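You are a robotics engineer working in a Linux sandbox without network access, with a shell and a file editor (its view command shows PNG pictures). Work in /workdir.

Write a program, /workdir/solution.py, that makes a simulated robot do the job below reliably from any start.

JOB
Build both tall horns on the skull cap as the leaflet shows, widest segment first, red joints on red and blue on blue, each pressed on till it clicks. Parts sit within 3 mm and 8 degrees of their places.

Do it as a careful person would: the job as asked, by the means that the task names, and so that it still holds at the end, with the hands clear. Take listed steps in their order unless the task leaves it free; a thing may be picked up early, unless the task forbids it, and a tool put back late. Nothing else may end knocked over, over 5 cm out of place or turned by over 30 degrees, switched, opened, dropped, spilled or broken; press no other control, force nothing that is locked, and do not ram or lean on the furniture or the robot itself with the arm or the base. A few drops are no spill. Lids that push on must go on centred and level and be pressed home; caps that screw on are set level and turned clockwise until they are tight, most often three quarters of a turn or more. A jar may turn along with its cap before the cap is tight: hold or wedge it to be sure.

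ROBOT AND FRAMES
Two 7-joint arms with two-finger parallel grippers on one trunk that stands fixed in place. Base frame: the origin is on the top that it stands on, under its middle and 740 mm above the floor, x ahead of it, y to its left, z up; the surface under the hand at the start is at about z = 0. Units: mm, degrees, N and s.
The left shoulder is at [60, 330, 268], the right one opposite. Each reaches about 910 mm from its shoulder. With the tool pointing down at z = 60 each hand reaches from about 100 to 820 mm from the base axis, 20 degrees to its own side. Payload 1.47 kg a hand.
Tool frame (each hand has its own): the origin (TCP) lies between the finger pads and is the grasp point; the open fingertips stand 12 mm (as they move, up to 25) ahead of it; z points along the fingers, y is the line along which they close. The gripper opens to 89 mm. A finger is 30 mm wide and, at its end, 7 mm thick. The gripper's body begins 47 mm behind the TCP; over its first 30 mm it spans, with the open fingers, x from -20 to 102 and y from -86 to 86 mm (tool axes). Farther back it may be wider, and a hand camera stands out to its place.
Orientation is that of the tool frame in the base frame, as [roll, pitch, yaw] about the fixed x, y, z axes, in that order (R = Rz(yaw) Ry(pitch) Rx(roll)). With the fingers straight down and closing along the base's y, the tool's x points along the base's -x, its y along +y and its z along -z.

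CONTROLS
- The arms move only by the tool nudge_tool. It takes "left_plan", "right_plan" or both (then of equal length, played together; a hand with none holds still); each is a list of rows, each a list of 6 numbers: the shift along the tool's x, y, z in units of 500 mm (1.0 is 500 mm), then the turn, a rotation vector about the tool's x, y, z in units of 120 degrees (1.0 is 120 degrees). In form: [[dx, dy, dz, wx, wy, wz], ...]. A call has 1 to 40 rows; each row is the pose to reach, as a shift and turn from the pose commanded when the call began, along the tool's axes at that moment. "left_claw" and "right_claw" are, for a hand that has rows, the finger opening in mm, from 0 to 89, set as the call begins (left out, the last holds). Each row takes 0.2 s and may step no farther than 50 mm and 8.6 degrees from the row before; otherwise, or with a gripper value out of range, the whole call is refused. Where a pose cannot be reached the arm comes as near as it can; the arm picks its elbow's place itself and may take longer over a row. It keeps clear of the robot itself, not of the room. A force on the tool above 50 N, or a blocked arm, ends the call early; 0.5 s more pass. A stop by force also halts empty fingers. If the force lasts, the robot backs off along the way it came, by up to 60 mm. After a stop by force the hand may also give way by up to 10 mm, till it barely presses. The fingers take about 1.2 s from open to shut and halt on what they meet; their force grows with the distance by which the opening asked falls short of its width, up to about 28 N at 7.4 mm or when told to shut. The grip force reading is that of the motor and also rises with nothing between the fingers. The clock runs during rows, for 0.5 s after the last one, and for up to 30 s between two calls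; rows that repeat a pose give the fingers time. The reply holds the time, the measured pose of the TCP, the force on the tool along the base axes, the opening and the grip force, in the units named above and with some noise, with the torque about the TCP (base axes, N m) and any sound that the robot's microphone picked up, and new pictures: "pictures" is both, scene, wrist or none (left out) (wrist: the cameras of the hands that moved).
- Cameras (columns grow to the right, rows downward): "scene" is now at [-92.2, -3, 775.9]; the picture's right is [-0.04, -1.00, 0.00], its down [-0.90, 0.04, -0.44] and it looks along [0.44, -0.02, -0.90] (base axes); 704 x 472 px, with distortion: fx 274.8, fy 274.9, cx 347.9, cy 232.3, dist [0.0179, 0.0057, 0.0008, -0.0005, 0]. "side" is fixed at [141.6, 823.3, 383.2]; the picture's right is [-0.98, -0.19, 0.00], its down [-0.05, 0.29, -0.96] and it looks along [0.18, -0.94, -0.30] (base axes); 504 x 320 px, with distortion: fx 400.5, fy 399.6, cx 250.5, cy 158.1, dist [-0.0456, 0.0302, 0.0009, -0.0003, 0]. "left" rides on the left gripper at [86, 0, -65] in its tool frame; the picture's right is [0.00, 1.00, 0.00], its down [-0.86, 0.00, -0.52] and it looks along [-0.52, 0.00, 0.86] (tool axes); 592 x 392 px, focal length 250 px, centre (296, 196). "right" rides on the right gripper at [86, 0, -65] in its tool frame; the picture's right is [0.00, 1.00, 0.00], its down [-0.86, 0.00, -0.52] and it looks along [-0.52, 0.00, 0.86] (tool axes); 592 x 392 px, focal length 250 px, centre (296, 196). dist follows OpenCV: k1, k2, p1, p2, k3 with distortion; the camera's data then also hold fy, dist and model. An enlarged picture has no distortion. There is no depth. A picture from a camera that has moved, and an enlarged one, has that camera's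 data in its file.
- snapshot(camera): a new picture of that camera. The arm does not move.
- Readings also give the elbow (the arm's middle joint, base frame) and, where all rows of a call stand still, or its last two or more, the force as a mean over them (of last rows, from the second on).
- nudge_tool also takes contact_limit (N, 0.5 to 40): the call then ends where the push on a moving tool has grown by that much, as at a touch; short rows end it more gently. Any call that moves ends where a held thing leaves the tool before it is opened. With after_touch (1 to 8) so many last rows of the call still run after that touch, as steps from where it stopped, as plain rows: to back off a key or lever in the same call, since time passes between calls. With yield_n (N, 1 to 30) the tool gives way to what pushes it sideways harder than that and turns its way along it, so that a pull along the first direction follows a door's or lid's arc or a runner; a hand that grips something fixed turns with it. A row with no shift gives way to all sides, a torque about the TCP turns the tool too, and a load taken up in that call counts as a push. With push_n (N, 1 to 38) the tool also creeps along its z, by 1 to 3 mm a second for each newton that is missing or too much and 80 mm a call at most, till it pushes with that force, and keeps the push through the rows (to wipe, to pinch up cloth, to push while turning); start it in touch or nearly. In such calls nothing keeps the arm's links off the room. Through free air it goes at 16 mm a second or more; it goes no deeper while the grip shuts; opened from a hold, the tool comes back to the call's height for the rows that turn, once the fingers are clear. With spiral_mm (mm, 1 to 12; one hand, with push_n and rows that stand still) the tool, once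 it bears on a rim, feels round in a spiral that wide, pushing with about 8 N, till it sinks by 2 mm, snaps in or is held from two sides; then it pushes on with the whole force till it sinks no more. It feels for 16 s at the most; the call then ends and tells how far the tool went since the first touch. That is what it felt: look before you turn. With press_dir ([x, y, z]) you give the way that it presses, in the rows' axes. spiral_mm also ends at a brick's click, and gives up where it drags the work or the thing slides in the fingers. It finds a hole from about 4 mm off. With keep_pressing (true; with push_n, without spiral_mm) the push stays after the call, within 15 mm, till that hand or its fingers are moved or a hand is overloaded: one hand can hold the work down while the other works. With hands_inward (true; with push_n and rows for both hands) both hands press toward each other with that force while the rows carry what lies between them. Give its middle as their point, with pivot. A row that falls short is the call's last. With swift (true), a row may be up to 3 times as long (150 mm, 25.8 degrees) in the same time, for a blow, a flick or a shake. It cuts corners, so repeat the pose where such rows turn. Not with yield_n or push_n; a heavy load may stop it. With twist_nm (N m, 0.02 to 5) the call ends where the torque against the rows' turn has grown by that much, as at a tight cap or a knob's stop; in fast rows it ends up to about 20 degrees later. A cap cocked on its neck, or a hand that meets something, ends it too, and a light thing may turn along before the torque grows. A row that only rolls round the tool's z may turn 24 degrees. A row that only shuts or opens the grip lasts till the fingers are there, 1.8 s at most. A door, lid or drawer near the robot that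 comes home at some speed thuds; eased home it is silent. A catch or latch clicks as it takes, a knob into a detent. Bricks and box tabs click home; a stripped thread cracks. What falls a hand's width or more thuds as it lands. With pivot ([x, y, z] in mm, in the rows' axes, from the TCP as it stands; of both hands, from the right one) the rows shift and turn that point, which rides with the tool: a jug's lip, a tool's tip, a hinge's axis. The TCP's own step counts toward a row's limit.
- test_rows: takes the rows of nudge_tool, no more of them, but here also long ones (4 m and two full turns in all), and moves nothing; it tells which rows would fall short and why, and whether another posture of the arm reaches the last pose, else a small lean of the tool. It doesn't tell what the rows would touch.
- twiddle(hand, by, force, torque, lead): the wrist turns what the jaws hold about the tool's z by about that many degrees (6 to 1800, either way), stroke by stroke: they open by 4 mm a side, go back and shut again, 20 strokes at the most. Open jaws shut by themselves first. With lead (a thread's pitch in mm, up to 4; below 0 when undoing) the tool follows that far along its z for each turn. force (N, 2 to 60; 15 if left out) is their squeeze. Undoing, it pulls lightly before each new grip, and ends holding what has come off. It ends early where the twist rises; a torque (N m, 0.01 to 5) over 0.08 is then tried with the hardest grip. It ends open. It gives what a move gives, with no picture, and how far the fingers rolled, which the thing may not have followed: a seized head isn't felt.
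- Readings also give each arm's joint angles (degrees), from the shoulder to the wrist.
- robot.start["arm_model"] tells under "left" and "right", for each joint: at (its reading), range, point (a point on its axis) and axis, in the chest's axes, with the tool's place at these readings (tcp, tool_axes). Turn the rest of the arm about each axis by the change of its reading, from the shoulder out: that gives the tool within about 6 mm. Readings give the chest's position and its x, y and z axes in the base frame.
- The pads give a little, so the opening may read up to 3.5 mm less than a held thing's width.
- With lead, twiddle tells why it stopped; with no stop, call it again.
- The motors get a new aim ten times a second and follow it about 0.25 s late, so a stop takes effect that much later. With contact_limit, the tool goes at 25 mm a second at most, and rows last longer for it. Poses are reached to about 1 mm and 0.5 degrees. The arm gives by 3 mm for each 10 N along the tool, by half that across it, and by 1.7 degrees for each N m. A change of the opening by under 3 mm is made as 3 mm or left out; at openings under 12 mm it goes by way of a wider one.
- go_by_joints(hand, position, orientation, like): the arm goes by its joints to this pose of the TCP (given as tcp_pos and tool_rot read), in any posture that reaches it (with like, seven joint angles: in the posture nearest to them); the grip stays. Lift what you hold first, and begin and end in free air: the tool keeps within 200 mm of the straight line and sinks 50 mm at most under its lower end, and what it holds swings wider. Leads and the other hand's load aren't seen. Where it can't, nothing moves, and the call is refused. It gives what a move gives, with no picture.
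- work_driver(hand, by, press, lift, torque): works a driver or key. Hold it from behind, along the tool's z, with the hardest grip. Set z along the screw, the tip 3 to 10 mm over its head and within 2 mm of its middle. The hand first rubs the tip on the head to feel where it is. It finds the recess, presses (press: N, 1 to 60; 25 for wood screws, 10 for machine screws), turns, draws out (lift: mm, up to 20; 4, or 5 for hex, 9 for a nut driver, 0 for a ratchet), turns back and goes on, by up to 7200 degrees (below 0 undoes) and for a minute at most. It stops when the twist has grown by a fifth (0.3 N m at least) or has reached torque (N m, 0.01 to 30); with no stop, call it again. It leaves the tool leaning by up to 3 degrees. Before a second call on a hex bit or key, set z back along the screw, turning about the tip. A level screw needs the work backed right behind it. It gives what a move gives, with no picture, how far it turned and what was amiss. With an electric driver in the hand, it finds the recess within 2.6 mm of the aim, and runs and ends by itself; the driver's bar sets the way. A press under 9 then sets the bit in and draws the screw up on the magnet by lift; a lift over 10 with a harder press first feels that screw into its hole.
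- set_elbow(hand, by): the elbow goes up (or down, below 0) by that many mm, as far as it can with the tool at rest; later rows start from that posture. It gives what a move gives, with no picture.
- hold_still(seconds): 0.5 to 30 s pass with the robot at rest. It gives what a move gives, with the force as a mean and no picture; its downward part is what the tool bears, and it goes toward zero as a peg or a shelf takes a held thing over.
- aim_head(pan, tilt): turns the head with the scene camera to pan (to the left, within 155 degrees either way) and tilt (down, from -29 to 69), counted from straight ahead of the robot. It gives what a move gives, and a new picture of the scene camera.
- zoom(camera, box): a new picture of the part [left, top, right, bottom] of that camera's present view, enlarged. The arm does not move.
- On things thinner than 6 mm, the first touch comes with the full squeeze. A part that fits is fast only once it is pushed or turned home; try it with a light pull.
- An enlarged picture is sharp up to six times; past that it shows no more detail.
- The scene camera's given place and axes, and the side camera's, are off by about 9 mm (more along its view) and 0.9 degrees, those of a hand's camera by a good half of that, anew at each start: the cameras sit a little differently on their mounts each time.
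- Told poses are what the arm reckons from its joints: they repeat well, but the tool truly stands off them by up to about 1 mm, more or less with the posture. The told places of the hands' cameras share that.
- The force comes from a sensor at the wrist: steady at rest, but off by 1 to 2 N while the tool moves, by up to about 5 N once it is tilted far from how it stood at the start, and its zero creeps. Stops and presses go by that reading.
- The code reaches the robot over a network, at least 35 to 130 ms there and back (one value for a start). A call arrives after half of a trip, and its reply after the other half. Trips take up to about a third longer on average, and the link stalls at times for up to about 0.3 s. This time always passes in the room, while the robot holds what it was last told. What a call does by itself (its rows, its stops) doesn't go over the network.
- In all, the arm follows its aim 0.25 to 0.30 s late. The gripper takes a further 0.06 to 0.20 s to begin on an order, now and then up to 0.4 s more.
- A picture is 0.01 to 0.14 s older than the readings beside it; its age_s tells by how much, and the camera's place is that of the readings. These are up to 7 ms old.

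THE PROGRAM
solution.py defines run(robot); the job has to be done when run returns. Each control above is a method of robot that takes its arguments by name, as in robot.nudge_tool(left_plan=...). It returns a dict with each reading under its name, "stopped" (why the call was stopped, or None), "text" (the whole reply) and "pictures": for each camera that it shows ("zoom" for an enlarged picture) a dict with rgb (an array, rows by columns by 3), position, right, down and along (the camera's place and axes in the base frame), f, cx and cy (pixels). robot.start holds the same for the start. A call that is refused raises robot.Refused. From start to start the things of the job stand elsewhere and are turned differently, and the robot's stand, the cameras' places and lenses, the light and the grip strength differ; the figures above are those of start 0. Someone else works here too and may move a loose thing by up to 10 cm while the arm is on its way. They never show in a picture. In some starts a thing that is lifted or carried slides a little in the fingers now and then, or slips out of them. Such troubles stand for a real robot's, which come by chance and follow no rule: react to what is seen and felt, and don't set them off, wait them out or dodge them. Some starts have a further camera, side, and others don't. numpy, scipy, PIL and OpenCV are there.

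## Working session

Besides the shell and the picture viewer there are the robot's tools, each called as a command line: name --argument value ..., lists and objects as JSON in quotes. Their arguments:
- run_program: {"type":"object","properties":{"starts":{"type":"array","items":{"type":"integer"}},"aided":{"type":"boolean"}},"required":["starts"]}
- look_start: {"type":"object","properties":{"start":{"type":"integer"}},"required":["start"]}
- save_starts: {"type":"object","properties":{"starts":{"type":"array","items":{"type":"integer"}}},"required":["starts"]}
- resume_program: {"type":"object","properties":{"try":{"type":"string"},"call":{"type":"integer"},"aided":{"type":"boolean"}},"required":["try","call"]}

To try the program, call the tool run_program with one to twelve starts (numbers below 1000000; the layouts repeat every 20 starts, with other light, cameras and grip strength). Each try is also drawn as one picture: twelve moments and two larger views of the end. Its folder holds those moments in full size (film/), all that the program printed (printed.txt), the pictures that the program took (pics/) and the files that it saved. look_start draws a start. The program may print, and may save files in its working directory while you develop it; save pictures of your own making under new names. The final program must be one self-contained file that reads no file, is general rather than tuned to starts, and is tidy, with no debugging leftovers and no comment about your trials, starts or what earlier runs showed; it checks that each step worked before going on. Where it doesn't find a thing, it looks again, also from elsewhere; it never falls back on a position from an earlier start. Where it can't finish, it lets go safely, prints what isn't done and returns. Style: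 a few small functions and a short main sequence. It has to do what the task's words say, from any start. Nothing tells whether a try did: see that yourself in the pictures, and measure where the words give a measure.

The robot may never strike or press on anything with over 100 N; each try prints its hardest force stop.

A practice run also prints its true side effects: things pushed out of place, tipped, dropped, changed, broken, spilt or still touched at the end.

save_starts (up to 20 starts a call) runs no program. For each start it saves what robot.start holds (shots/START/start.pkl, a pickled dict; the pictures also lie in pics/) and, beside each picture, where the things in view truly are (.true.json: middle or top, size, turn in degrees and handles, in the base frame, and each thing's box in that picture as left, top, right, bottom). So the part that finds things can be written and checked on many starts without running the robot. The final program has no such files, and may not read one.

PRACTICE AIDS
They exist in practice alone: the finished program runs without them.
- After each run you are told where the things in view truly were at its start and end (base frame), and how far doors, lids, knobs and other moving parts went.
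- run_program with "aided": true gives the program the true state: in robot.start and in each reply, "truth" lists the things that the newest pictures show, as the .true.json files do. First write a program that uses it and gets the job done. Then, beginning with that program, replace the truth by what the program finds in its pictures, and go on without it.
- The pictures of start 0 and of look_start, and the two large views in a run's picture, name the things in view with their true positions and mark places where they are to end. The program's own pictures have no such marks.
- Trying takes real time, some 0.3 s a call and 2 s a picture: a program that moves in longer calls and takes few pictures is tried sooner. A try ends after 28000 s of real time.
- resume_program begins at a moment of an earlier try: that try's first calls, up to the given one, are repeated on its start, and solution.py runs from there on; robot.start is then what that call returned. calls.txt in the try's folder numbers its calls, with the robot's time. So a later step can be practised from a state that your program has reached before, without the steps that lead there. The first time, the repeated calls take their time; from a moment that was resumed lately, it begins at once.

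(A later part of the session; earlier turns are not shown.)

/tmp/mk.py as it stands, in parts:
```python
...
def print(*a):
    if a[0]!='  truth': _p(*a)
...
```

```bash
cd /workdir && for d in runs/076_*; do echo "== $d"; awk '/PART 6/{p=1} p' $d/notes.txt | grep -E "PART|touch|eased|pressed|depth" | python3 -c "
import sys,re
out='';k=0
for l in sys.stdin:
    l=re.sub(r'\s+',' ',l.split('] ',1)[1]).strip().replace('[ ','[')
    if l.startswith('PART'): out+='\n' if out else ''; k=0; out+=l[7:]+':'
    elif l.startswith('depth'): out+=' '+l
    else: out+=' '+l[0]+('h' if 'home' in l else '')+'['+re.findall(r'\[([^\]]*)\]',l)[0]+']'+('*' if 'True' in l else '')
print(out[:420])"; done; grep -c "depth" runs/076*/notes.txt | tr '\n' ' '; grep -h "calibrated" runs/076*/notes.txt | awk '{print $(NF-2),$(NF-1),$NF}' | tr '\n' ';'
```

```text
== runs/076_start323
-1: t[-0.5 -0.4 7. ] e[-0.3 -0.7 6.5] p[-0. -0.2 4.3] depth 4.34 5.05 ph[0.4 0.7 -0.5]*
1: t[0.2 0.4 6.9] e[0.7 0.4 6.3] p[0.4 -0. 4.6] depth 4.66 4.94 ph[1.9 -0.5 -0.2]*
== runs/076_start324
-1: t[-0.2 -0.5 10.7] e[1.4 -2.1 8. ] p[0.9 -1.8 4. ]*
1: t[0.5 0.2 6.4] e[0.8 0.2 5.5] p[0.5 0. 3.5] depth 3.53 4.42 ph[-1.8 -0.1 -0.8]*
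== runs/076_start325
-1: t[0. -0.5 6.6] e[0.3 -0.8 5.8] p[0.4 -0.6 1.3]*
1: t[1. 0.2 6.4] e[0.5 0.7 5.4] p[0.7 1.1 3.9] depth 3.90 4.37 ph[0.9 -0.6 -0.6]*
== runs/076_start326
-1: t[-0.6 -1. 6.6] e[-0. -0.5 6.2] p[-0. -0.6 5.9] depth 5.93 4.63 t[-0.5 -0.3 6.8] e[-0.1 -1.5 6.1] p[0.3 -0.6 3.8] depth 3.83 4.83 ph[0.4 0.9 -0.5]*
1: t[0.7 0.2 6. ] e[0.6 0.6 5.8] p[0.5 0.6 3.7] depth 3.67 3.97 ph[1.2 -0.2 -0.4]*
== runs/076_start327
-1: t[-0.6 0. 7.5] e[-0.5 -0.8 6.7] p[-0.2 -0.9 4.7] depth 4.70 5.30 ph[-0.8 0.7 -0.4]*
1: t[0.3 0.8 5.7] e[0.7 0.5 4.4] p[0.4 1.1 0.5]*
== runs/076_start328
-1: t[0. -0.8 6. ] e[0.1 -0.4 4.9] p[-0.1 -0.3 0.3]*
1: t[0.8 0. 6.3] e[0.5 0.5 5.8] p[0.2 0.9 4. ] depth 4.01 4.28 ph[1.1 -1.1 -0.9]*
== runs/076_start329
-1: t[-0.4 -0.4 6.8] e[-0.2 -0.4 6. ] p[0.2 -0.5 4. ] depth 3.99 4.78 ph[0.8 0.3 -0.6]*
1: t[0.7 0.3 7.1] e[1.2 0.8 6. ] p[0.3 0.8 4.7] depth 4.67 5.06 ph[1.9 -0.3 -0.6]*
== runs/076_start330
-1: t[-0.9 -0.6 7.2] e[-0.3 -1. 6.6] p[0.3 -0.2 4.5] depth 4.51 5.21 ph[0.8 1.1 -0.5]*
1: t[0.6 0.5 6.9] e[1. 0.6 5.9] p[0.3 0.1 4.4] depth 4.40 4.90 ph[1.7 -0.5 -0.6]*
== runs/076_start331
-1: t[-0.5 -0.8 7.8] e[-0.7 -1.2 7.2] p[0.9 -0.5 5.3] depth 5.29 5.30 ph[-1.1 -0.5 -0.3]*
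1: t[0.1 0.4 6.2] e[0.8 0.5 5.4] p[0.4 0.3 3.7] depth 3.71 4.19 ph[0.1 -1.1 -0.3]*
== runs/076_start332
-1: t[-0.5 -0.3 6.9] e[0.1 -0.3 6.6] p[0.4 -0.1 4.1] depth 4.14 4.93 ph[1.3 -0.7 -1. ]*
1: t[0.9 0.6 7.1] e[0.6 -0.1 6.4] p[0.4 0.6 4.4] depth 4.43 5.11 ph[-2.2 0.9 -0.5]*
runs/076_start323/notes.txt:3 runs/076_start324/notes.txt:1 runs/076_start325/notes.txt:1 runs/076_start326/notes.txt:3 runs/076_start327/notes.txt:1 runs/076_start328/notes.txt:1 runs/076_start329/notes.txt:2 runs/076_start330/notes.txt:2 runs/076_start331/notes.txt:2 runs/076_start332/notes.txt:2 14 14 0.59;14 14 0.90;14 14 0.28;14 14 0.39;13 13 0.45;14 14 0.91;14 13 1.32;14 12 1.14;14 13 1.11;14 14 0.97;14 12 1.31;14 13 1.32;14 14 0.90;14 14 0.93;14 14 0.26;13 13 0.29;14 14 0.99;14 14 0.26;14 12 1.44;14 14 0.94;
```

```bash
cd /workdir; cat mk.sh; wc -l src/*; cat src/a_head* src/b_arm* src/c_vision*
```

```text
cd /workdir; cat src/a_head.py src/b_arm.py src/c_vision.py src/d_site.py src/e_task.py dev/log.py > solution.py && python -m py_compile solution.py && rm -rf __pycache__
  102 src/a_head.py
  320 src/b_arm.py
  216 src/c_vision.py
  329 src/d_site.py
  341 src/e_task.py
 1308 total
"""Builds both tall horns on the skull cap, level by level.

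The head camera finds the parts roughly; a hand camera then measures each part, its place in the
fingers and the peg it goes on by fitting the part's outline. Poses are 4 x 4 matrices; mm, degrees, N.
"""
from collections import Counter, namedtuple
from contextlib import suppress
from itertools import product, starmap
from operator import itemgetter

import cv2
import numpy as np
from numpy.lib.stride_tricks import sliding_window_view
from numpy.linalg import inv, norm
from scipy.optimize import least_squares
from scipy.signal import argrelmin
from scipy.spatial.transform import Rotation

RED, OCHRE, BLUE = -1, 0, 1     # red and blue are also the signs by which the horns are mirrored
TINTS = {RED: (1, -1.5, 0.5), OCHRE: (0, 1, -1), BLUE: (-0.5, -0.5, 1)}      # weights of log R, G, B
NAMES = {RED: "red", BLUE: "blue"}
TIP = 6                     # the level above the six segments
RISE = 27.0                 # height of a segment's body
JOINT_HEIGHT = 46.0         # of the cap's joints over the board
JOINT_SPACING = 92.0
CHAMFER = 1.25              # of a peg's top
FINGERTIPS = 24.0           # ahead of the TCP
UP = np.array([0.0, 0.0, 1.0])


class Trouble(Exception):
    """A step did not work out."""


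class NoRoom(Trouble):
    """The hand cannot get there."""


# ---------------------------------------------------------------- geometry

def frame(shift=(0, 0, 0), turn=(0, 0, 0)):
    pose = np.eye(4)
    pose[:3, :3] = Rotation.from_rotvec(turn, degrees=True).as_matrix()
    pose[:3, 3] = shift
    return pose


def upright(point, yaw):
    return frame(point, (0, 0, yaw))


def pointing_down(point, yaw, pitch=0, roll=0):
    """A tool pose; the hand's camera looks toward the yaw."""
    return upright(point, yaw) @ frame(turn=(0, 180 + pitch, 0)) @ frame(turn=(roll, 0, 0))


def raised(pose, height):
    return frame(height * UP) @ pose


def backed(tool, distance):
    return tool @ frame(-distance * UP)


def place(pose):
    return pose[:3, 3]


def turn_of(pose):
    return Rotation.from_matrix(pose[:3, :3]).as_rotvec(degrees=True)


def yaw_of(pose):
    return np.degrees(np.arctan2(pose[1, 0], pose[0, 0]))


def tilt_of(pose):
    """How far a thing is tilted, and toward which azimuth of its own."""
    x, y, z = pose[2, :3]
    return np.degrees(np.arctan2([np.hypot(x, y), -y], [z, -x]))


def apart(pose, other):
    return norm(place(pose) - place(other))


def carry(pose, points):
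    return points @ pose[:3, :3].T + place(pose)


def unit(v):
    return v / norm(v, axis=-1, keepdims=True)


def swapped(matrices):
    return np.swapaxes(matrices, -1, -2)


def distances(a, b):
    return np.sqrt(np.abs((a * a).sum(-1)[..., None] + (b * b).sum(-1)[..., None, :] - 2 * a @ swapped(b)))


# ---------------------------------------------------------------- the arms and the room

UPPER_ARM, FOREARM, WRIST = np.array([[52.5, 0, 293], [-77.5, 0, 342.5], [-76, 0, 246.8]])
FLANGE = np.diag([-1.0, -1.0, 1.0])
LOWEST = np.array([-125, -65, -125, 15, -75, 15, -168])         # the wrist is never flipped
HIGHEST = np.array([125, 100, 125, 176, 75, 118, 168])
LONGEST_STEP = np.array([25, 25, 25, 25, 30, 30, 45])
PARKS = np.array([(0, -30, 0, 110, 0, 100, -90), (-6, -42, 10, 105, 0, 117, -90), (100, 10, -104, 88, 10, 95, -90)], float)
# Balls that enclose an arm: link, origin (shoulder, elbow, wrist), x, y (inboard), z, radius.
ARM_BALLS = [
    (0, 0, 0, 0, -230, 88), (0, 0, 0, 0, -160, 52), (0, 0, 0, 0, -80, 54), (0, 0, 0, 0, 0, 58), (0, 0, 0, -30, -20, 60),
    (1, 0, 0, 75, 0, 58), (1, 0, 0, 75, 70, 56), (1, 0, 0, 65, 130, 56), (1, 0, 0, 0, 150, 52),
    (2, 0, 0, 0, 210, 52), (2, 1, -20, 0, -30, 54), (2, 1, 0, 0, 0, 54),
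    (3, 1, 0, -72, 0, 54), (3, 1, -40, -72, 45, 52), (3, 1, -75, -65, 95, 52), (3, 1, -77, 0, 130, 48), (3, 1, -77, 0, 200, 46),
    (4, 2, 0, 0, -85, 48), (4, 2, 0, -45, -70, 46), (4, 2, 0, -50, 0, 48), (4, 2, 0, 0, 0, 48),
    (5, 2, -76, 0, 0, 46), (5, 2, -76, 0, 60, 44), (5, 2, -76, 0, 115, 48)]
MOVING_BALLS, SHOULDER_BALLS, WRIST_BALLS = slice(4, None), slice(9), slice(17, None)


def hand_balls(opening):
    """Balls that enclose the gripper, its camera and its load: x, y, z, radius in the tool frame."""
    half = opening / 2
    tip = np.sqrt(55 ** 2 - (half - 9) ** 2) - 30
    finger = [(-8, 3, -6, 7), (8, 3, -6, 7), (0, 6, -22, 14), (0, 12, -42, 17), (0, 22, -68, 21)]
    body = [(0, 0, -115, 44), (-35, 0, -115, 28), (0, 22, -75, 30), (0, -22, -75, 30),
            (86, 0, -65, 20), (55, 0, -88, 16), (0, 0, 6, 22)]
    return np.array(body + [(x, side * (half + y), tip + z, r) for side in (1, -1) for x, y, z, r in finger])


def about(axis, angles):
    angles = np.asarray(angles)
    i, j = (axis + 1) % 3, (axis + 2) % 3
    turns = np.zeros(angles.shape + (3, 3))
    turns[..., axis, axis] = 1
    turns[..., i, i] = turns[..., j, j] = np.cos(angles)
    turns[..., j, i], turns[..., i, j] = np.sin(angles), -np.sin(angles)
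    return turns


def triad(a, b):
    normal = unit(np.cross(a, b))
    return np.stack([a, normal, np.cross(a, normal)], -1)


class Arm:
    """Kinematics of one arm; the left one mirrors the right one."""

    def __init__(self, side):
        self.inboard = 1 if side == "right" else -1
        self.shoulder = np.array([60, -330.0 * self.inboard, 268])
        self.signs = np.resize([self.inboard, 1], 7)

    def forward(self, q):
        """The links' turns, the shoulder, elbow and wrist, and the tool's place and turn."""
        links = [np.eye(3)]
        for i, angle in enumerate(np.moveaxis(np.radians(q * self.signs), -1, 0)):
            links.append(links[-1] @ about(1 if i % 2 else 2, angle))
        elbow = self.shoulder + links[3] @ UPPER_ARM
        wrist = elbow + links[4] @ FOREARM
        return links[1:], (self.shoulder, elbow, wrist), wrist + links[6] @ WRIST, links[7] @ FLANGE

    def balls(self, q, opening):
        links, origins, point, turn = self.forward(q)
        hand = hand_balls(opening)
        centres = np.stack([origins[o] + links[k] @ [x, y * self.inboard, z] for k, o, x, y, z, _ in ARM_BALLS], -2)
        centres = np.concatenate([centres, point[..., None, :] + hand[:, :3] @ swapped(turn)], -2)
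        return centres, np.r_[[ball[5] for ball in ARM_BALLS], hand[:, 3]]

    @np.errstate(invalid="ignore")
    def postures(self, pose):
        """Joint angles that reach the pose, for a sweep of the last joint."""
        q7 = np.radians(np.arange(LOWEST[6], HIGHEST[6], 3))
        link6 = pose[:3, :3] @ FLANGE @ about(2, -q7)
        reach = place(pose) - link6 @ WRIST - self.shoulder
        a, b = norm(UPPER_ARM), norm(FOREARM)
        q4 = (np.arccos(((reach ** 2).sum(1) - a * a - b * b) / (2 * a * b))
              + np.arcsin(UPPER_ARM[0] / a) - np.arcsin(FOREARM[0] / b))
        bend, reach, axis6 = about(1, q4), unit(reach), link6[:, :, 1]
        span = unit(UPPER_ARM + bend @ FOREARM)
        across = np.cross(axis6, reach)
        share = ((span * bend[:, :, 2]).sum(1) / norm(across, axis=1))[:, None]
        found = []
        for wrist in (1, -1):
            axis5 = unit(np.cross(across, axis6)) * share + wrist * unit(across) * np.sqrt(1 - share ** 2)
            link3 = triad(reach, axis5) @ swapped(triad(span, bend[:, :, 2]))
            rest = swapped(link3 @ bend) @ link6
            q5, q6 = np.arctan2(-rest[:, 0, 1], rest[:, 1, 1]), np.arctan2(-rest[:, 2, 0], rest[:, 2, 2])
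            for s in (1, -1):
                found.append(np.c_[np.arctan2(s * link3[:, 1, 2], s * link3[:, 0, 2]), s * np.arccos(link3[:, 2, 2]),
                                   np.arctan2(s * link3[:, 2, 1], -s * link3[:, 2, 0]), q4, q5, q6, q7])
        q = np.degrees(np.concatenate(found)) * self.signs
        return q[((q >= LOWEST) & (q <= HIGHEST)).all(1)]


def gap(balls, others):
    return (distances(balls[0], others[0]) - balls[1][:, None] - others[1]).min((-1, -2))


class Room:
    """The space the arms keep to: between the walls, under the shelf, before the leaning leaflet and off
    the things, which are upright cylinders (x, y, radius, top)."""

    def __init__(self):
        self.right, self.left, self.far = -465.0, 465.0, 420.0
        self.things = {"unseen": (520, 0, 380, 150), "unseen left": (330, 420, 200, 150), "unseen right": (330, -420, 200, 150)}

    def widen(self, y, margin):
        self.right, self.left = min(self.right, np.min(y - margin)), max(self.left, np.max(y + margin))

    def near(self, point, reach=28):
        """The names of the things that stand at a point."""
        return [name for name, thing in self.things.items() if norm(thing[:2] - point[:2]) < reach]

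    def space_at(self, point):
        return min(norm(thing[:2] - point[:2]) - thing[2] for name, thing in self.things.items() if name != "part")

    def make_do(self):
        """Gives up some of the margin round the loose parts, which a finger may brush without harm."""
        self.things.update({name: np.subtract(thing, (0, 0, 10, 10)) for name, thing in self.things.items() if name[0] == "loose"})

    def clearance(self, balls, other_arm, ignore=(), slack=-10):
        centres, r = balls
        x, y, z = np.moveaxis(centres, -1, 0)
        walls = np.minimum(y - self.right, self.left - y) + 12
        leaflet = np.maximum((self.far + z / 2 - x) / 1.12, np.minimum(z - 275, self.far + 225 - x)) + 8
        head_post = np.hypot(y, x + 0.14 * z) - 55
        table = z + np.repeat([np.inf, -8, 16], [6, len(ARM_BALLS) - 6, len(r) - len(ARM_BALLS)])
        shelf = 820 - z - 0.3 * np.maximum(x - 300, 0)
        free = np.min([walls, leaflet, head_post, table, shelf], 0)
        things = np.array([thing for name, thing in self.things.items() if name not in ignore])
        if len(things):
            beside = np.maximum(distances(centres[..., :2], things[:, :2]) - things[:, 2], 0)
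            free = np.minimum(free, np.hypot(beside, np.maximum(z[..., None] - things[:, 3], 0)).min(-1) + slack)
        own = gap(*[(centres[..., part, :], r[part]) for part in (WRIST_BALLS, SHOULDER_BALLS)]) + 10
        return np.min([(free - r)[..., MOVING_BALLS].min(-1), own, gap(balls, other_arm) - 28], 0)


def awkwardness(q, clearance):
    return 30 * np.exp((26 - clearance.clip(-20, 40)) / 6) + np.abs(q[:, 4])


class Hand:
    """One arm with its gripper and camera."""

    def __init__(self, robot, side, room):
        self.robot, self.side, self.room, self.arm = robot, side, room, Arm(side)
        self.other = None
        self.reply = robot.start
        self.mount = frame((86, 0, -65), (0, -31.2, 0)) @ frame(turn=(0, 0, 90))
        self.random = np.random.default_rng(0)
        self.grip = None            # the held part's pose in the tool frame
        self.snapped = self.popped = False
        centres, r = self.balls()
        room.widen(centres[:, 1], r - 25)

    def read(self, name):
        return np.array(self.reply[f"{self.side}_{name}"], float)

    @property
    def pose(self):
        return frame(self.read("tcp_pos"), Rotation.from_euler("xyz", self.read("tool_rot"), degrees=True).as_rotvec(degrees=True))

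    def balls(self, q=None):
        return self.arm.balls(self.read("joint angles") if q is None else q, self.read("width").clip(40, 89))

    def heed(self, reply):
        """Takes in the reply to a move; tells whether the move ran to its end."""
        self.reply = reply
        self.snapped |= "snap" in reply["text"]
        self.popped |= "pop" in reply["text"]
        if self.grip is not None and ("left the tool" in reply["text"] or self.read("width") < 5):
            self.grip = None
            raise Trouble("it slipped out of the fingers")
        return not reply["stopped"]

    def nudge(self, change, claw=None, step=40, rest=1, **options):
        """Moves straight by a change of pose, given in the tool frame; tells whether it ran to its end."""
        count = int(np.ceil(max(norm(place(change)) / step, norm(turn_of(change)) / 6, 1)))
        shares = np.minimum(np.arange(1, count + rest + 1) / count, 1)
        options[self.side + "_plan"] = np.outer(shares, np.r_[place(change) / 500, turn_of(change) / 120]).tolist()
        if claw is not None:
            options[self.side + "_claw"] = float(min(claw, 89))
        return self.heed(self.robot.nudge_tool(**options))

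    def shift(self, by, **options):
        return self.nudge(frame(self.pose[:3, :3].T @ by), **options)

    def go(self, pose, **options):
        """Moves straight to a pose; tells whether it got there."""
        done = self.nudge(inv(self.pose) @ pose, **options)
        return done and apart(self.pose, pose) < 3

    def open_to(self, width):
        if abs(self.read("width") - width) > 2:
            self.nudge(np.eye(4), claw=width, rest=4)

    def touch(self, pose, force):
        """Moves gently toward a pose; tells whether it met something on the way."""
        return not self.nudge(inv(self.pose) @ pose, step=2, contact_limit=force)

    def press(self, lowest, most, rest_force, stroke=3, yielding=True):
        """Presses down, in one stroke and then in small steps, till it snaps, sinks to a pose or bears the given force.

        The steps give way to what pushes sideways, or else keep right over that pose.
        """
        aim, step = place(self.pose), -stroke * UP
        for _ in range(32):
            aim = aim + step if self.shift(step, step=norm(step) / 1.9, rest=2) else place(self.pose)
            force, rest = self.read("wrist_force") - rest_force, place(lowest) - place(self.pose)
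            if self.snapped or norm(force) > most or rest[2] > 0:
                break
            step = np.r_[(0.2 * force if yielding else rest)[:2], -np.clip(0.3 * (most + 2 - force[2]), 0.8, 3 if force[2] < 5 else 1.8)]
        self.shift(place(self.pose) - aim, step=4)

    def stations(self, poses, opening, other_arm):
        """Postures at the first pose, and the least clearance on going on straight to what stands at the last."""
        ignore = self.room.near(carry(poses[-1], FINGERTIPS * UP))
        first = q = self.arm.postures(poses[0])
        if not len(first):
            return first, np.zeros(0)
        clearance = self.room.clearance(self.arm.balls(q, opening), other_arm)
        for pose in poses[1:]:
            options = self.arm.postures(pose)
            if not len(options):
                return options, np.zeros(0)
            before, q = q, options[distances(q, options).argmin(1)]
            clearance = np.minimum(clearance, self.room.clearance(self.arm.balls(q, opening), other_arm, ignore, 10))
            clearance[np.abs(q - before).max(1) > 45] = -99
< truncated lines 339-388 >
        """Postures on the straight way to another, close together, as the arm strays from it in a long move."""
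        here = self.read("joint angles")
        return np.linspace(here, q, int((np.abs(q - here) / LONGEST_STEP).max()) + 2)[1:]

    def take_posture(self, q):
        _, _, point, turn = self.arm.forward(q)
        try:
            reply = self.robot.go_by_joints(
                hand=self.side, position=point.tolist(), like=q.tolist(),
                orientation=Rotation.from_matrix(turn).as_euler("xyz", degrees=True).tolist())
        except self.robot.Refused:
            return False
        return self.heed(reply) and np.abs(self.balls()[0] - self.balls(q)[0]).max() < 35

    def travel(self, poses, opening):
        """Goes to the first pose in a posture from which the others can be reached in a straight line."""
        q, clearance = self.stations(poses, opening, self.other.balls())
        if clearance.max(initial=0) < 3:
            raise NoRoom(f"the {self.side} hand has no room there")
        costs = awkwardness(q, clearance)
        order = np.argsort(costs + 0.2 * np.abs(q - self.read("joint angles")).max(1))[:16]
        self.reach(q[order], costs[order])
        self.go(poses[0], rest=3)

    def look(self, point, half, tool=None):
        """An enlarged picture of a point's surroundings."""
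        camera = (self.pose if tool is None else tool) @ self.mount
        x, y, z = carry(inv(camera), point)
        corners = np.array([x - 1.5 * half, y - half, x + 1.5 * half, y + half]) * 250 / z + [296, 196, 296, 196]
        box = corners.clip([0, 0, 60, 40], [532, 352, 592, 392]).astype(int).tolist()
        return Picture(self.robot.zoom(camera=self.side, box=box)["pictures"]["zoom"], camera)

    def park(self, which=0):
        """Goes to a resting posture; where the other arm bars the way, that one goes first."""
        if np.abs(self.read("joint angles") - PARKS[which]).max() > 10:
            try:
                self.reach(PARKS[[which]], np.zeros(1))
            except NoRoom:
                self.other.reach(PARKS[[0]], np.zeros(1))
                self.reach(PARKS[[which]], np.zeros(1))


# ---------------------------------------------------------------- the parts and their pictures

AROUND = about(2, np.radians(np.arange(0, 360, 5)))[:, :, 0]
REACHES = (3, 2, 1.2, 0.7, 0.5)     # how far the rounds of a fit search for edges
Patch = namedtuple("Patch", "middle radius sharpness round")
match_of = itemgetter(1)


class Shape:
    """The slice of a horn between two levels, with the joint on top; without height, that joint alone.

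    Its origin is the middle of its foot, and x points to the flat that keys its joints.
    """

    def __init__(self, colour, low, high):
        z = np.linspace(low * RISE, high * RISE, 60 * (high - low) + 1)
        t = z / (8 * RISE)
        spine = np.c_[58 * t - 7.38 * np.sin(2 * np.pi * t), colour * 46 * t * t, z]
        smooth = 1.25 + 23.8 * (1 - t) ** 0.7
        ribs = np.abs(np.sin(np.pi * z / 9)) ** 0.73 * np.interp(z, [90, 170, 195, 205], [0.072, 0.08, 0.045, -0.08])
        self.colour, self.level, self.pointed = colour, low, high == 8
        self.spine, self.radii = spine - spine[0], smooth * (1 + ribs)
        self.top, self.face, self.peg = self.spine[-1], min(smooth[-1], 24.1), 0.42 * smooth[-1]
        self.flat, self.peg_height = 0.61 * self.peg, 9 if high < 4 else 8
        self.skin = self.spine[:, None] + self.radii[:, None, None] * AROUND
        self.middle = np.average(self.spine, 0, self.radii ** 2)

    def at(self, height):
        return np.array([np.interp(height, self.spine[:, 2], values) for values in self.spine.T])

    def holds(self, points, peg=True):
        z, local = points[..., 2], points - self.top
        x, y, r = (np.interp(z, self.spine[:, 2], values) for values in (*self.spine.T[:2], self.radii))
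        body = (z > 0.12) & (z < self.top[2] - 0.12) & (np.hypot(points[..., 0] - x, points[..., 1] - y) < r - 0.12)
        below_top = self.peg_height - local[..., 2]
        return body | (peg and not self.pointed) & (local[..., 2] > 0) & (below_top > 0.12) & (local[..., 0] < self.flat - 0.12) & (
            norm(local[..., :2], axis=-1) < self.peg - 0.12 - np.maximum(CHAMFER - below_top, 0))

    def outline(self, eye):
        """Points and tangents of the body's outline."""
        height = self.spine[:, 2]
        slope = np.gradient(self.radii, height)[:, None] + np.gradient(self.spine, height, axis=0) @ AROUND.T
        normal = AROUND - slope[..., None] * UP
        grid = np.dstack([self.skin, normal, ((eye - self.skin) * normal).sum(-1)])
        found = []
        for a, b in ((grid[:-1], grid[1:]), (grid[::2], np.roll(grid[::2], 1, 1))):
            a, b = (side[a[..., 6] * b[..., 6] < 0] for side in (a, b))
            graze = a + (b - a) * a[:, 6:] / (a[:, 6:] - b[:, 6:])
            found.append(np.c_[graze[:, :3], np.cross(graze[:, 3:6], eye - graze[:, :3])])
        found = np.concatenate(found)
        foot, band = (np.c_[self.skin[i], np.cross(UP, AROUND)] for i in (0, 5))      # the joint's colour ends at the band
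        return np.r_[foot[(grid[0, :, 6] > 0) | (eye[2] < 0)], band[(grid[5, :, 6] > 0) & self.pointed],
                     found[~self.hides(found[:, :3], unit(found[:, :3] - eye))]]

    def rims(self):
        """Points and tangents of the joint's edges."""
        circle = np.c_[AROUND, np.cross(UP, AROUND)]
        found = [circle * np.repeat([self.face, 1], 3)]
        for radius, z in ((self.peg, 0), (self.peg, self.peg_height - CHAMFER), (self.peg - CHAMFER, self.peg_height)):
            arc = circle[::2] * np.repeat([radius, 1], 3) + [0, 0, z, 0, 0, 0]
            found.append(arc[arc[:, 0] < self.flat])
            if z in (0, self.peg_height):
                half = 0.85 * np.sqrt(max(radius ** 2 - self.flat ** 2, 0))
                found.append([(self.flat, y, z, 0, 1, 0) for y in np.linspace(-half, half, int(10 * half) + 1)])
        return np.concatenate(found) + np.r_[self.top, 0, 0, 0]

    def tipped(self, tilt, toward):
        """Its pose on a floor at z = 0, with its middle over the origin, when tilted toward an azimuth of its own."""
        pose = upright((0, 0, 0), toward) @ frame(turn=(0, tilt, 0)) @ upright((0, 0, 0), -toward)
        points = np.r_[self.skin[::4].reshape(-1, 3), self.skin[-1] if self.pointed else self.rims()[:, :3]]
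        pose[:3, 3] = np.r_[-carry(pose, self.middle)[:2], -carry(pose, points)[:, 2].min()]
        return pose

    def toppled(self):
        """The poses in which it can lie."""
        for toward in range(0, 360, 30):
            poses = [self.tipped(tilt, toward) for tilt in range(60, 186, 3)]
            heights = [carry(pose, self.middle)[2] for pose in poses]
            yield from (poses[i] for i in argrelmin(np.array(heights))[0])

    def hides(self, points, directions):
        return self.holds(points[:, None] + directions[:, None] * np.arange(0.6, 50, 0.9)[:, None]).any(1)

    def edges(self, eye):
        """The edge points seen from the eye, and for each the direction across its edge."""
        found = np.concatenate(([self.outline(eye)] if self.top[2] else []) + ([] if self.pointed else [self.rims()]))
        sight = unit(eye - found[:, :3])
        seen = ~self.hides(found[:, :3], sight)
        return found[seen, :3], unit(np.cross(found[:, 3:], sight))[seen]


def contrast_of(change, colour):
    """How much a change of colour stands out; shading counts less than hue."""
    level = colour + 25
    shade = change.sum(2, keepdims=True) / level.sum(2, keepdims=True)
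    return np.hypot(1.7 * shade[..., 0], 2.5 * norm(change - shade * level, axis=2) / level.mean(2))


class Picture:
    """An enlarged picture and the pose of its camera (x right, y down, z along the view)."""

    def __init__(self, data, camera):
        self.rgb = cv2.GaussianBlur(cv2.medianBlur(data["rgb"], 5).astype(np.float32), (0, 0), 0.8)
        self.f, self.middle = data["f"], np.array([data["cx"], data["cy"]]) - 0.5
        self.camera, self.size = camera, np.array(self.rgb.shape[1::-1])

    def project(self, points):
        local = carry(inv(self.camera), points)
        return local[..., :2] / local[..., 2:] * self.f + self.middle

    def on_level(self, pixels, z):
        rays = np.c_[(pixels - self.middle) / self.f, np.ones(len(pixels))] @ self.camera[:3, :3].T
        return place(self.camera) + rays * (z - self.camera[2, 3]) / rays[:, 2:]

    def colours(self, points):
        u, v = np.moveaxis(self.project(points).astype(np.float32), -1, 0)
        return cv2.remap(self.rgb, u, v, cv2.INTER_LINEAR, borderMode=cv2.BORDER_REPLICATE)

    def edges_near(self, points, across, reach):
        """How far from each point, within reach, an edge lies, and how distinct it is (0 to 1)."""
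        step = 0.6 * norm(points.mean(0) - place(self.camera)) / self.f
        count = int(max(reach / step, 3)) + 3
        offsets = step * np.arange(-count, count + 1)
        profile = self.colours(points[:, None] + across[:, None] * offsets[:, None])
        level = cv2.blur(profile[:, 2:-2], (17, 1), borderType=cv2.BORDER_REPLICATE)      # else edges shift to their dark side
        contrast = contrast_of(profile[:, 4:] - profile[:, :-4], level)
        inner, before, after = contrast[:, 1:-1], contrast[:, :-2], contrast[:, 2:]
        peaks = np.where((inner > before) & (inner >= after), inner, 0)
        at = np.arange(len(points)), (peaks ** 0.75 * np.exp(-0.7 * np.linspace(-1, 1, 2 * count - 5) ** 2)).argmax(1)
        between = 0.5 * (after - before) / np.maximum(2 * inner - before - after, 1e-6)
        inside = (np.abs(2 * self.project(points) - self.size) < self.size - 10).all(1)
        return offsets[3:-3][at[1]] + step * between[at].clip(-1, 1), inside * peaks[at] ** 2 / (peaks[at] ** 2 + 0.06 ** 2)


def fit(shape, guess, pictures, spread, reaches=REACHES):
    """The pose that lays the shape's edges on those of the pictures, and how well they then match (0 to 1).

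    The spread tells how far the guess may be off, along and about each axis of the cameras' frame of reference.
    """
    axes = np.kron(np.eye(2), guess[:3, :3]) / np.c_[list(spread)]
    pose, stiffness = guess, axes.T @ axes
    for reach in reaches:
        rows = []
        for picture in pictures:
            points, across = shape.edges(carry(inv(pose), place(picture.camera)))
            found = picture.edges_near(carry(pose, points), across @ pose[:3, :3].T, reach)
            rows.append(np.c_[across, np.radians(np.cross(points, across)), np.transpose(found)])
        slopes, offsets, strength = np.split(np.concatenate(rows), [6, 7], 1)
        drift, step = inv(guess) @ pose, np.zeros((6, 1))
        pull = stiffness @ np.r_[place(drift), turn_of(drift)][:, None]
        for width in (1, 0.5, 0.3, 0.3):
            weights = strength / (1 + ((offsets - slopes @ step) / (width * reach)) ** 2)
            step = np.linalg.solve(slopes.T @ (weights * slopes) + stiffness, slopes.T @ (weights * offsets) - pull)
        pose = pose @ frame(*step.reshape(2, 3))
    return pose, weights.mean()


def patches(picture, colour, z):
    """Each sharp, solid patch of a colour, taken to lie at height z."""
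    pixel = norm(picture.on_level(picture.size[None] / 2, z) - place(picture.camera)) / picture.f
    tint = np.log(picture.rgb + 12) @ np.float32(TINTS[colour])
    if colour == OCHRE:
        tint = cv2.morphologyEx(tint, cv2.MORPH_TOPHAT, np.ones((int(32 / pixel),) * 2))
    slope = np.hypot(*np.gradient(tint))
    found = []
    for threshold in np.geomspace(0.08, 1.0, 16):
        for contour in cv2.findContours(np.uint8(tint > threshold), cv2.RETR_LIST, cv2.CHAIN_APPROX_NONE)[0]:
            pixels = contour[:, 0]
            if len(pixels) < 20 / pixel or pixels.min() == 0 or (pixels == picture.size - 1).any():
                continue
            rim = np.float32(picture.on_level(pixels, z)[:, :2])
            area, x, y = (cv2.moments(rim)[key] for key in ("m00", "m10", "m01"))
            least = max(150 if colour == OCHRE else 40, 0.83 * cv2.contourArea(cv2.convexHull(rim)))
            if least < area < 2500 and tint[tuple(np.int32(pixels.mean(0))[::-1])] > threshold:
                radius, sharpness = np.sqrt(area / np.pi), np.percentile(slope[pixels[:, 1], pixels[:, 0]], 25)
                found.append(Patch(np.array([x / area, y / area, z]), radius + pixel / 2, sharpness,
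                                   radius > max(7, 0.85 * cv2.minEnclosingCircle(rim)[1])))
    return found


def clear_patches(pictures, colour, z):
    """The patches that the pictures show; of those that overlap, the clearest."""
    found, kept = [patch for picture in pictures for patch in patches(picture, colour, z)], []
    for patch in sorted(found, key=lambda patch: -patch.sharpness * patch.radius):
        if patch.sharpness > 0.008 and all(norm(patch.middle - o.middle) > max(patch.radius, o.radius) for o in kept):
            kept.append(patch)
    return kept


def edge_maps(picture, scale):
    """For each of eight directions, how near an edge across it lies to each pixel of the picture, scaled down."""
    small = cv2.resize(picture.rgb, None, fx=scale, fy=scale, interpolation=cv2.INTER_AREA)
    down, right = np.gradient(small, axis=(0, 1))
    contrast = np.array([contrast_of(2 * (right * np.cos(a) + down * np.sin(a)), small) for a in np.arange(8) * np.pi / 8])
    strength = np.float32(contrast ** 2 / (contrast ** 2 + 0.25 ** 2))
    return np.array([cv2.GaussianBlur(one, (0, 0), 1) for one in (strength - np.roll(strength, 4, 0)).clip(0)])


def recognise(shape, poses, picture, spread, reach=32):
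    """The best fit of a shape that lies in one of the poses, shifted along the floor by up to reach."""
    pixel = apart(poses[0], picture.camera) / picture.f
    maps = np.pad(edge_maps(picture, pixel), ((0, 0), (2 * reach,) * 2, (2 * reach,) * 2))
    windows = sliding_window_view(maps, (2 * reach + 1,) * 2, (1, 2))
    guesses = []
    for pose in poses:
        points, across = shape.edges(carry(inv(pose), place(picture.camera)))
        pixels = picture.project(carry(pose, points))
        du, dv = (picture.project(carry(pose, points + across)) - pixels).T
        u, v = np.int32((pixels + 0.5) * pixel + reach).clip(0, np.array(windows.shape[2:0:-1]) - 1).T
        scores = windows[np.int32(np.round(np.arctan2(dv, du) * 8 / np.pi)) % 8, v, u].mean(0)
        shift = (np.array(np.unravel_index(scores.argmax(), scores.shape)[::-1]) - reach) / pixel
        middle = carry(pose, shape.middle)
        guesses.append((scores.max(), frame(picture.on_level(picture.project(middle[None]) + shift, middle[2])[0] - middle) @ pose))
    guesses.sort(key=lambda guess: -guess[0])
    tries = [fit(shape, guess, [picture], spread, (3, 2, 1.2, 0.8)) for _, guess in guesses[:12]]
    return fit(shape, max(tries, key=match_of)[0], [picture], spread, (1.2, 0.7, 0.5))
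```

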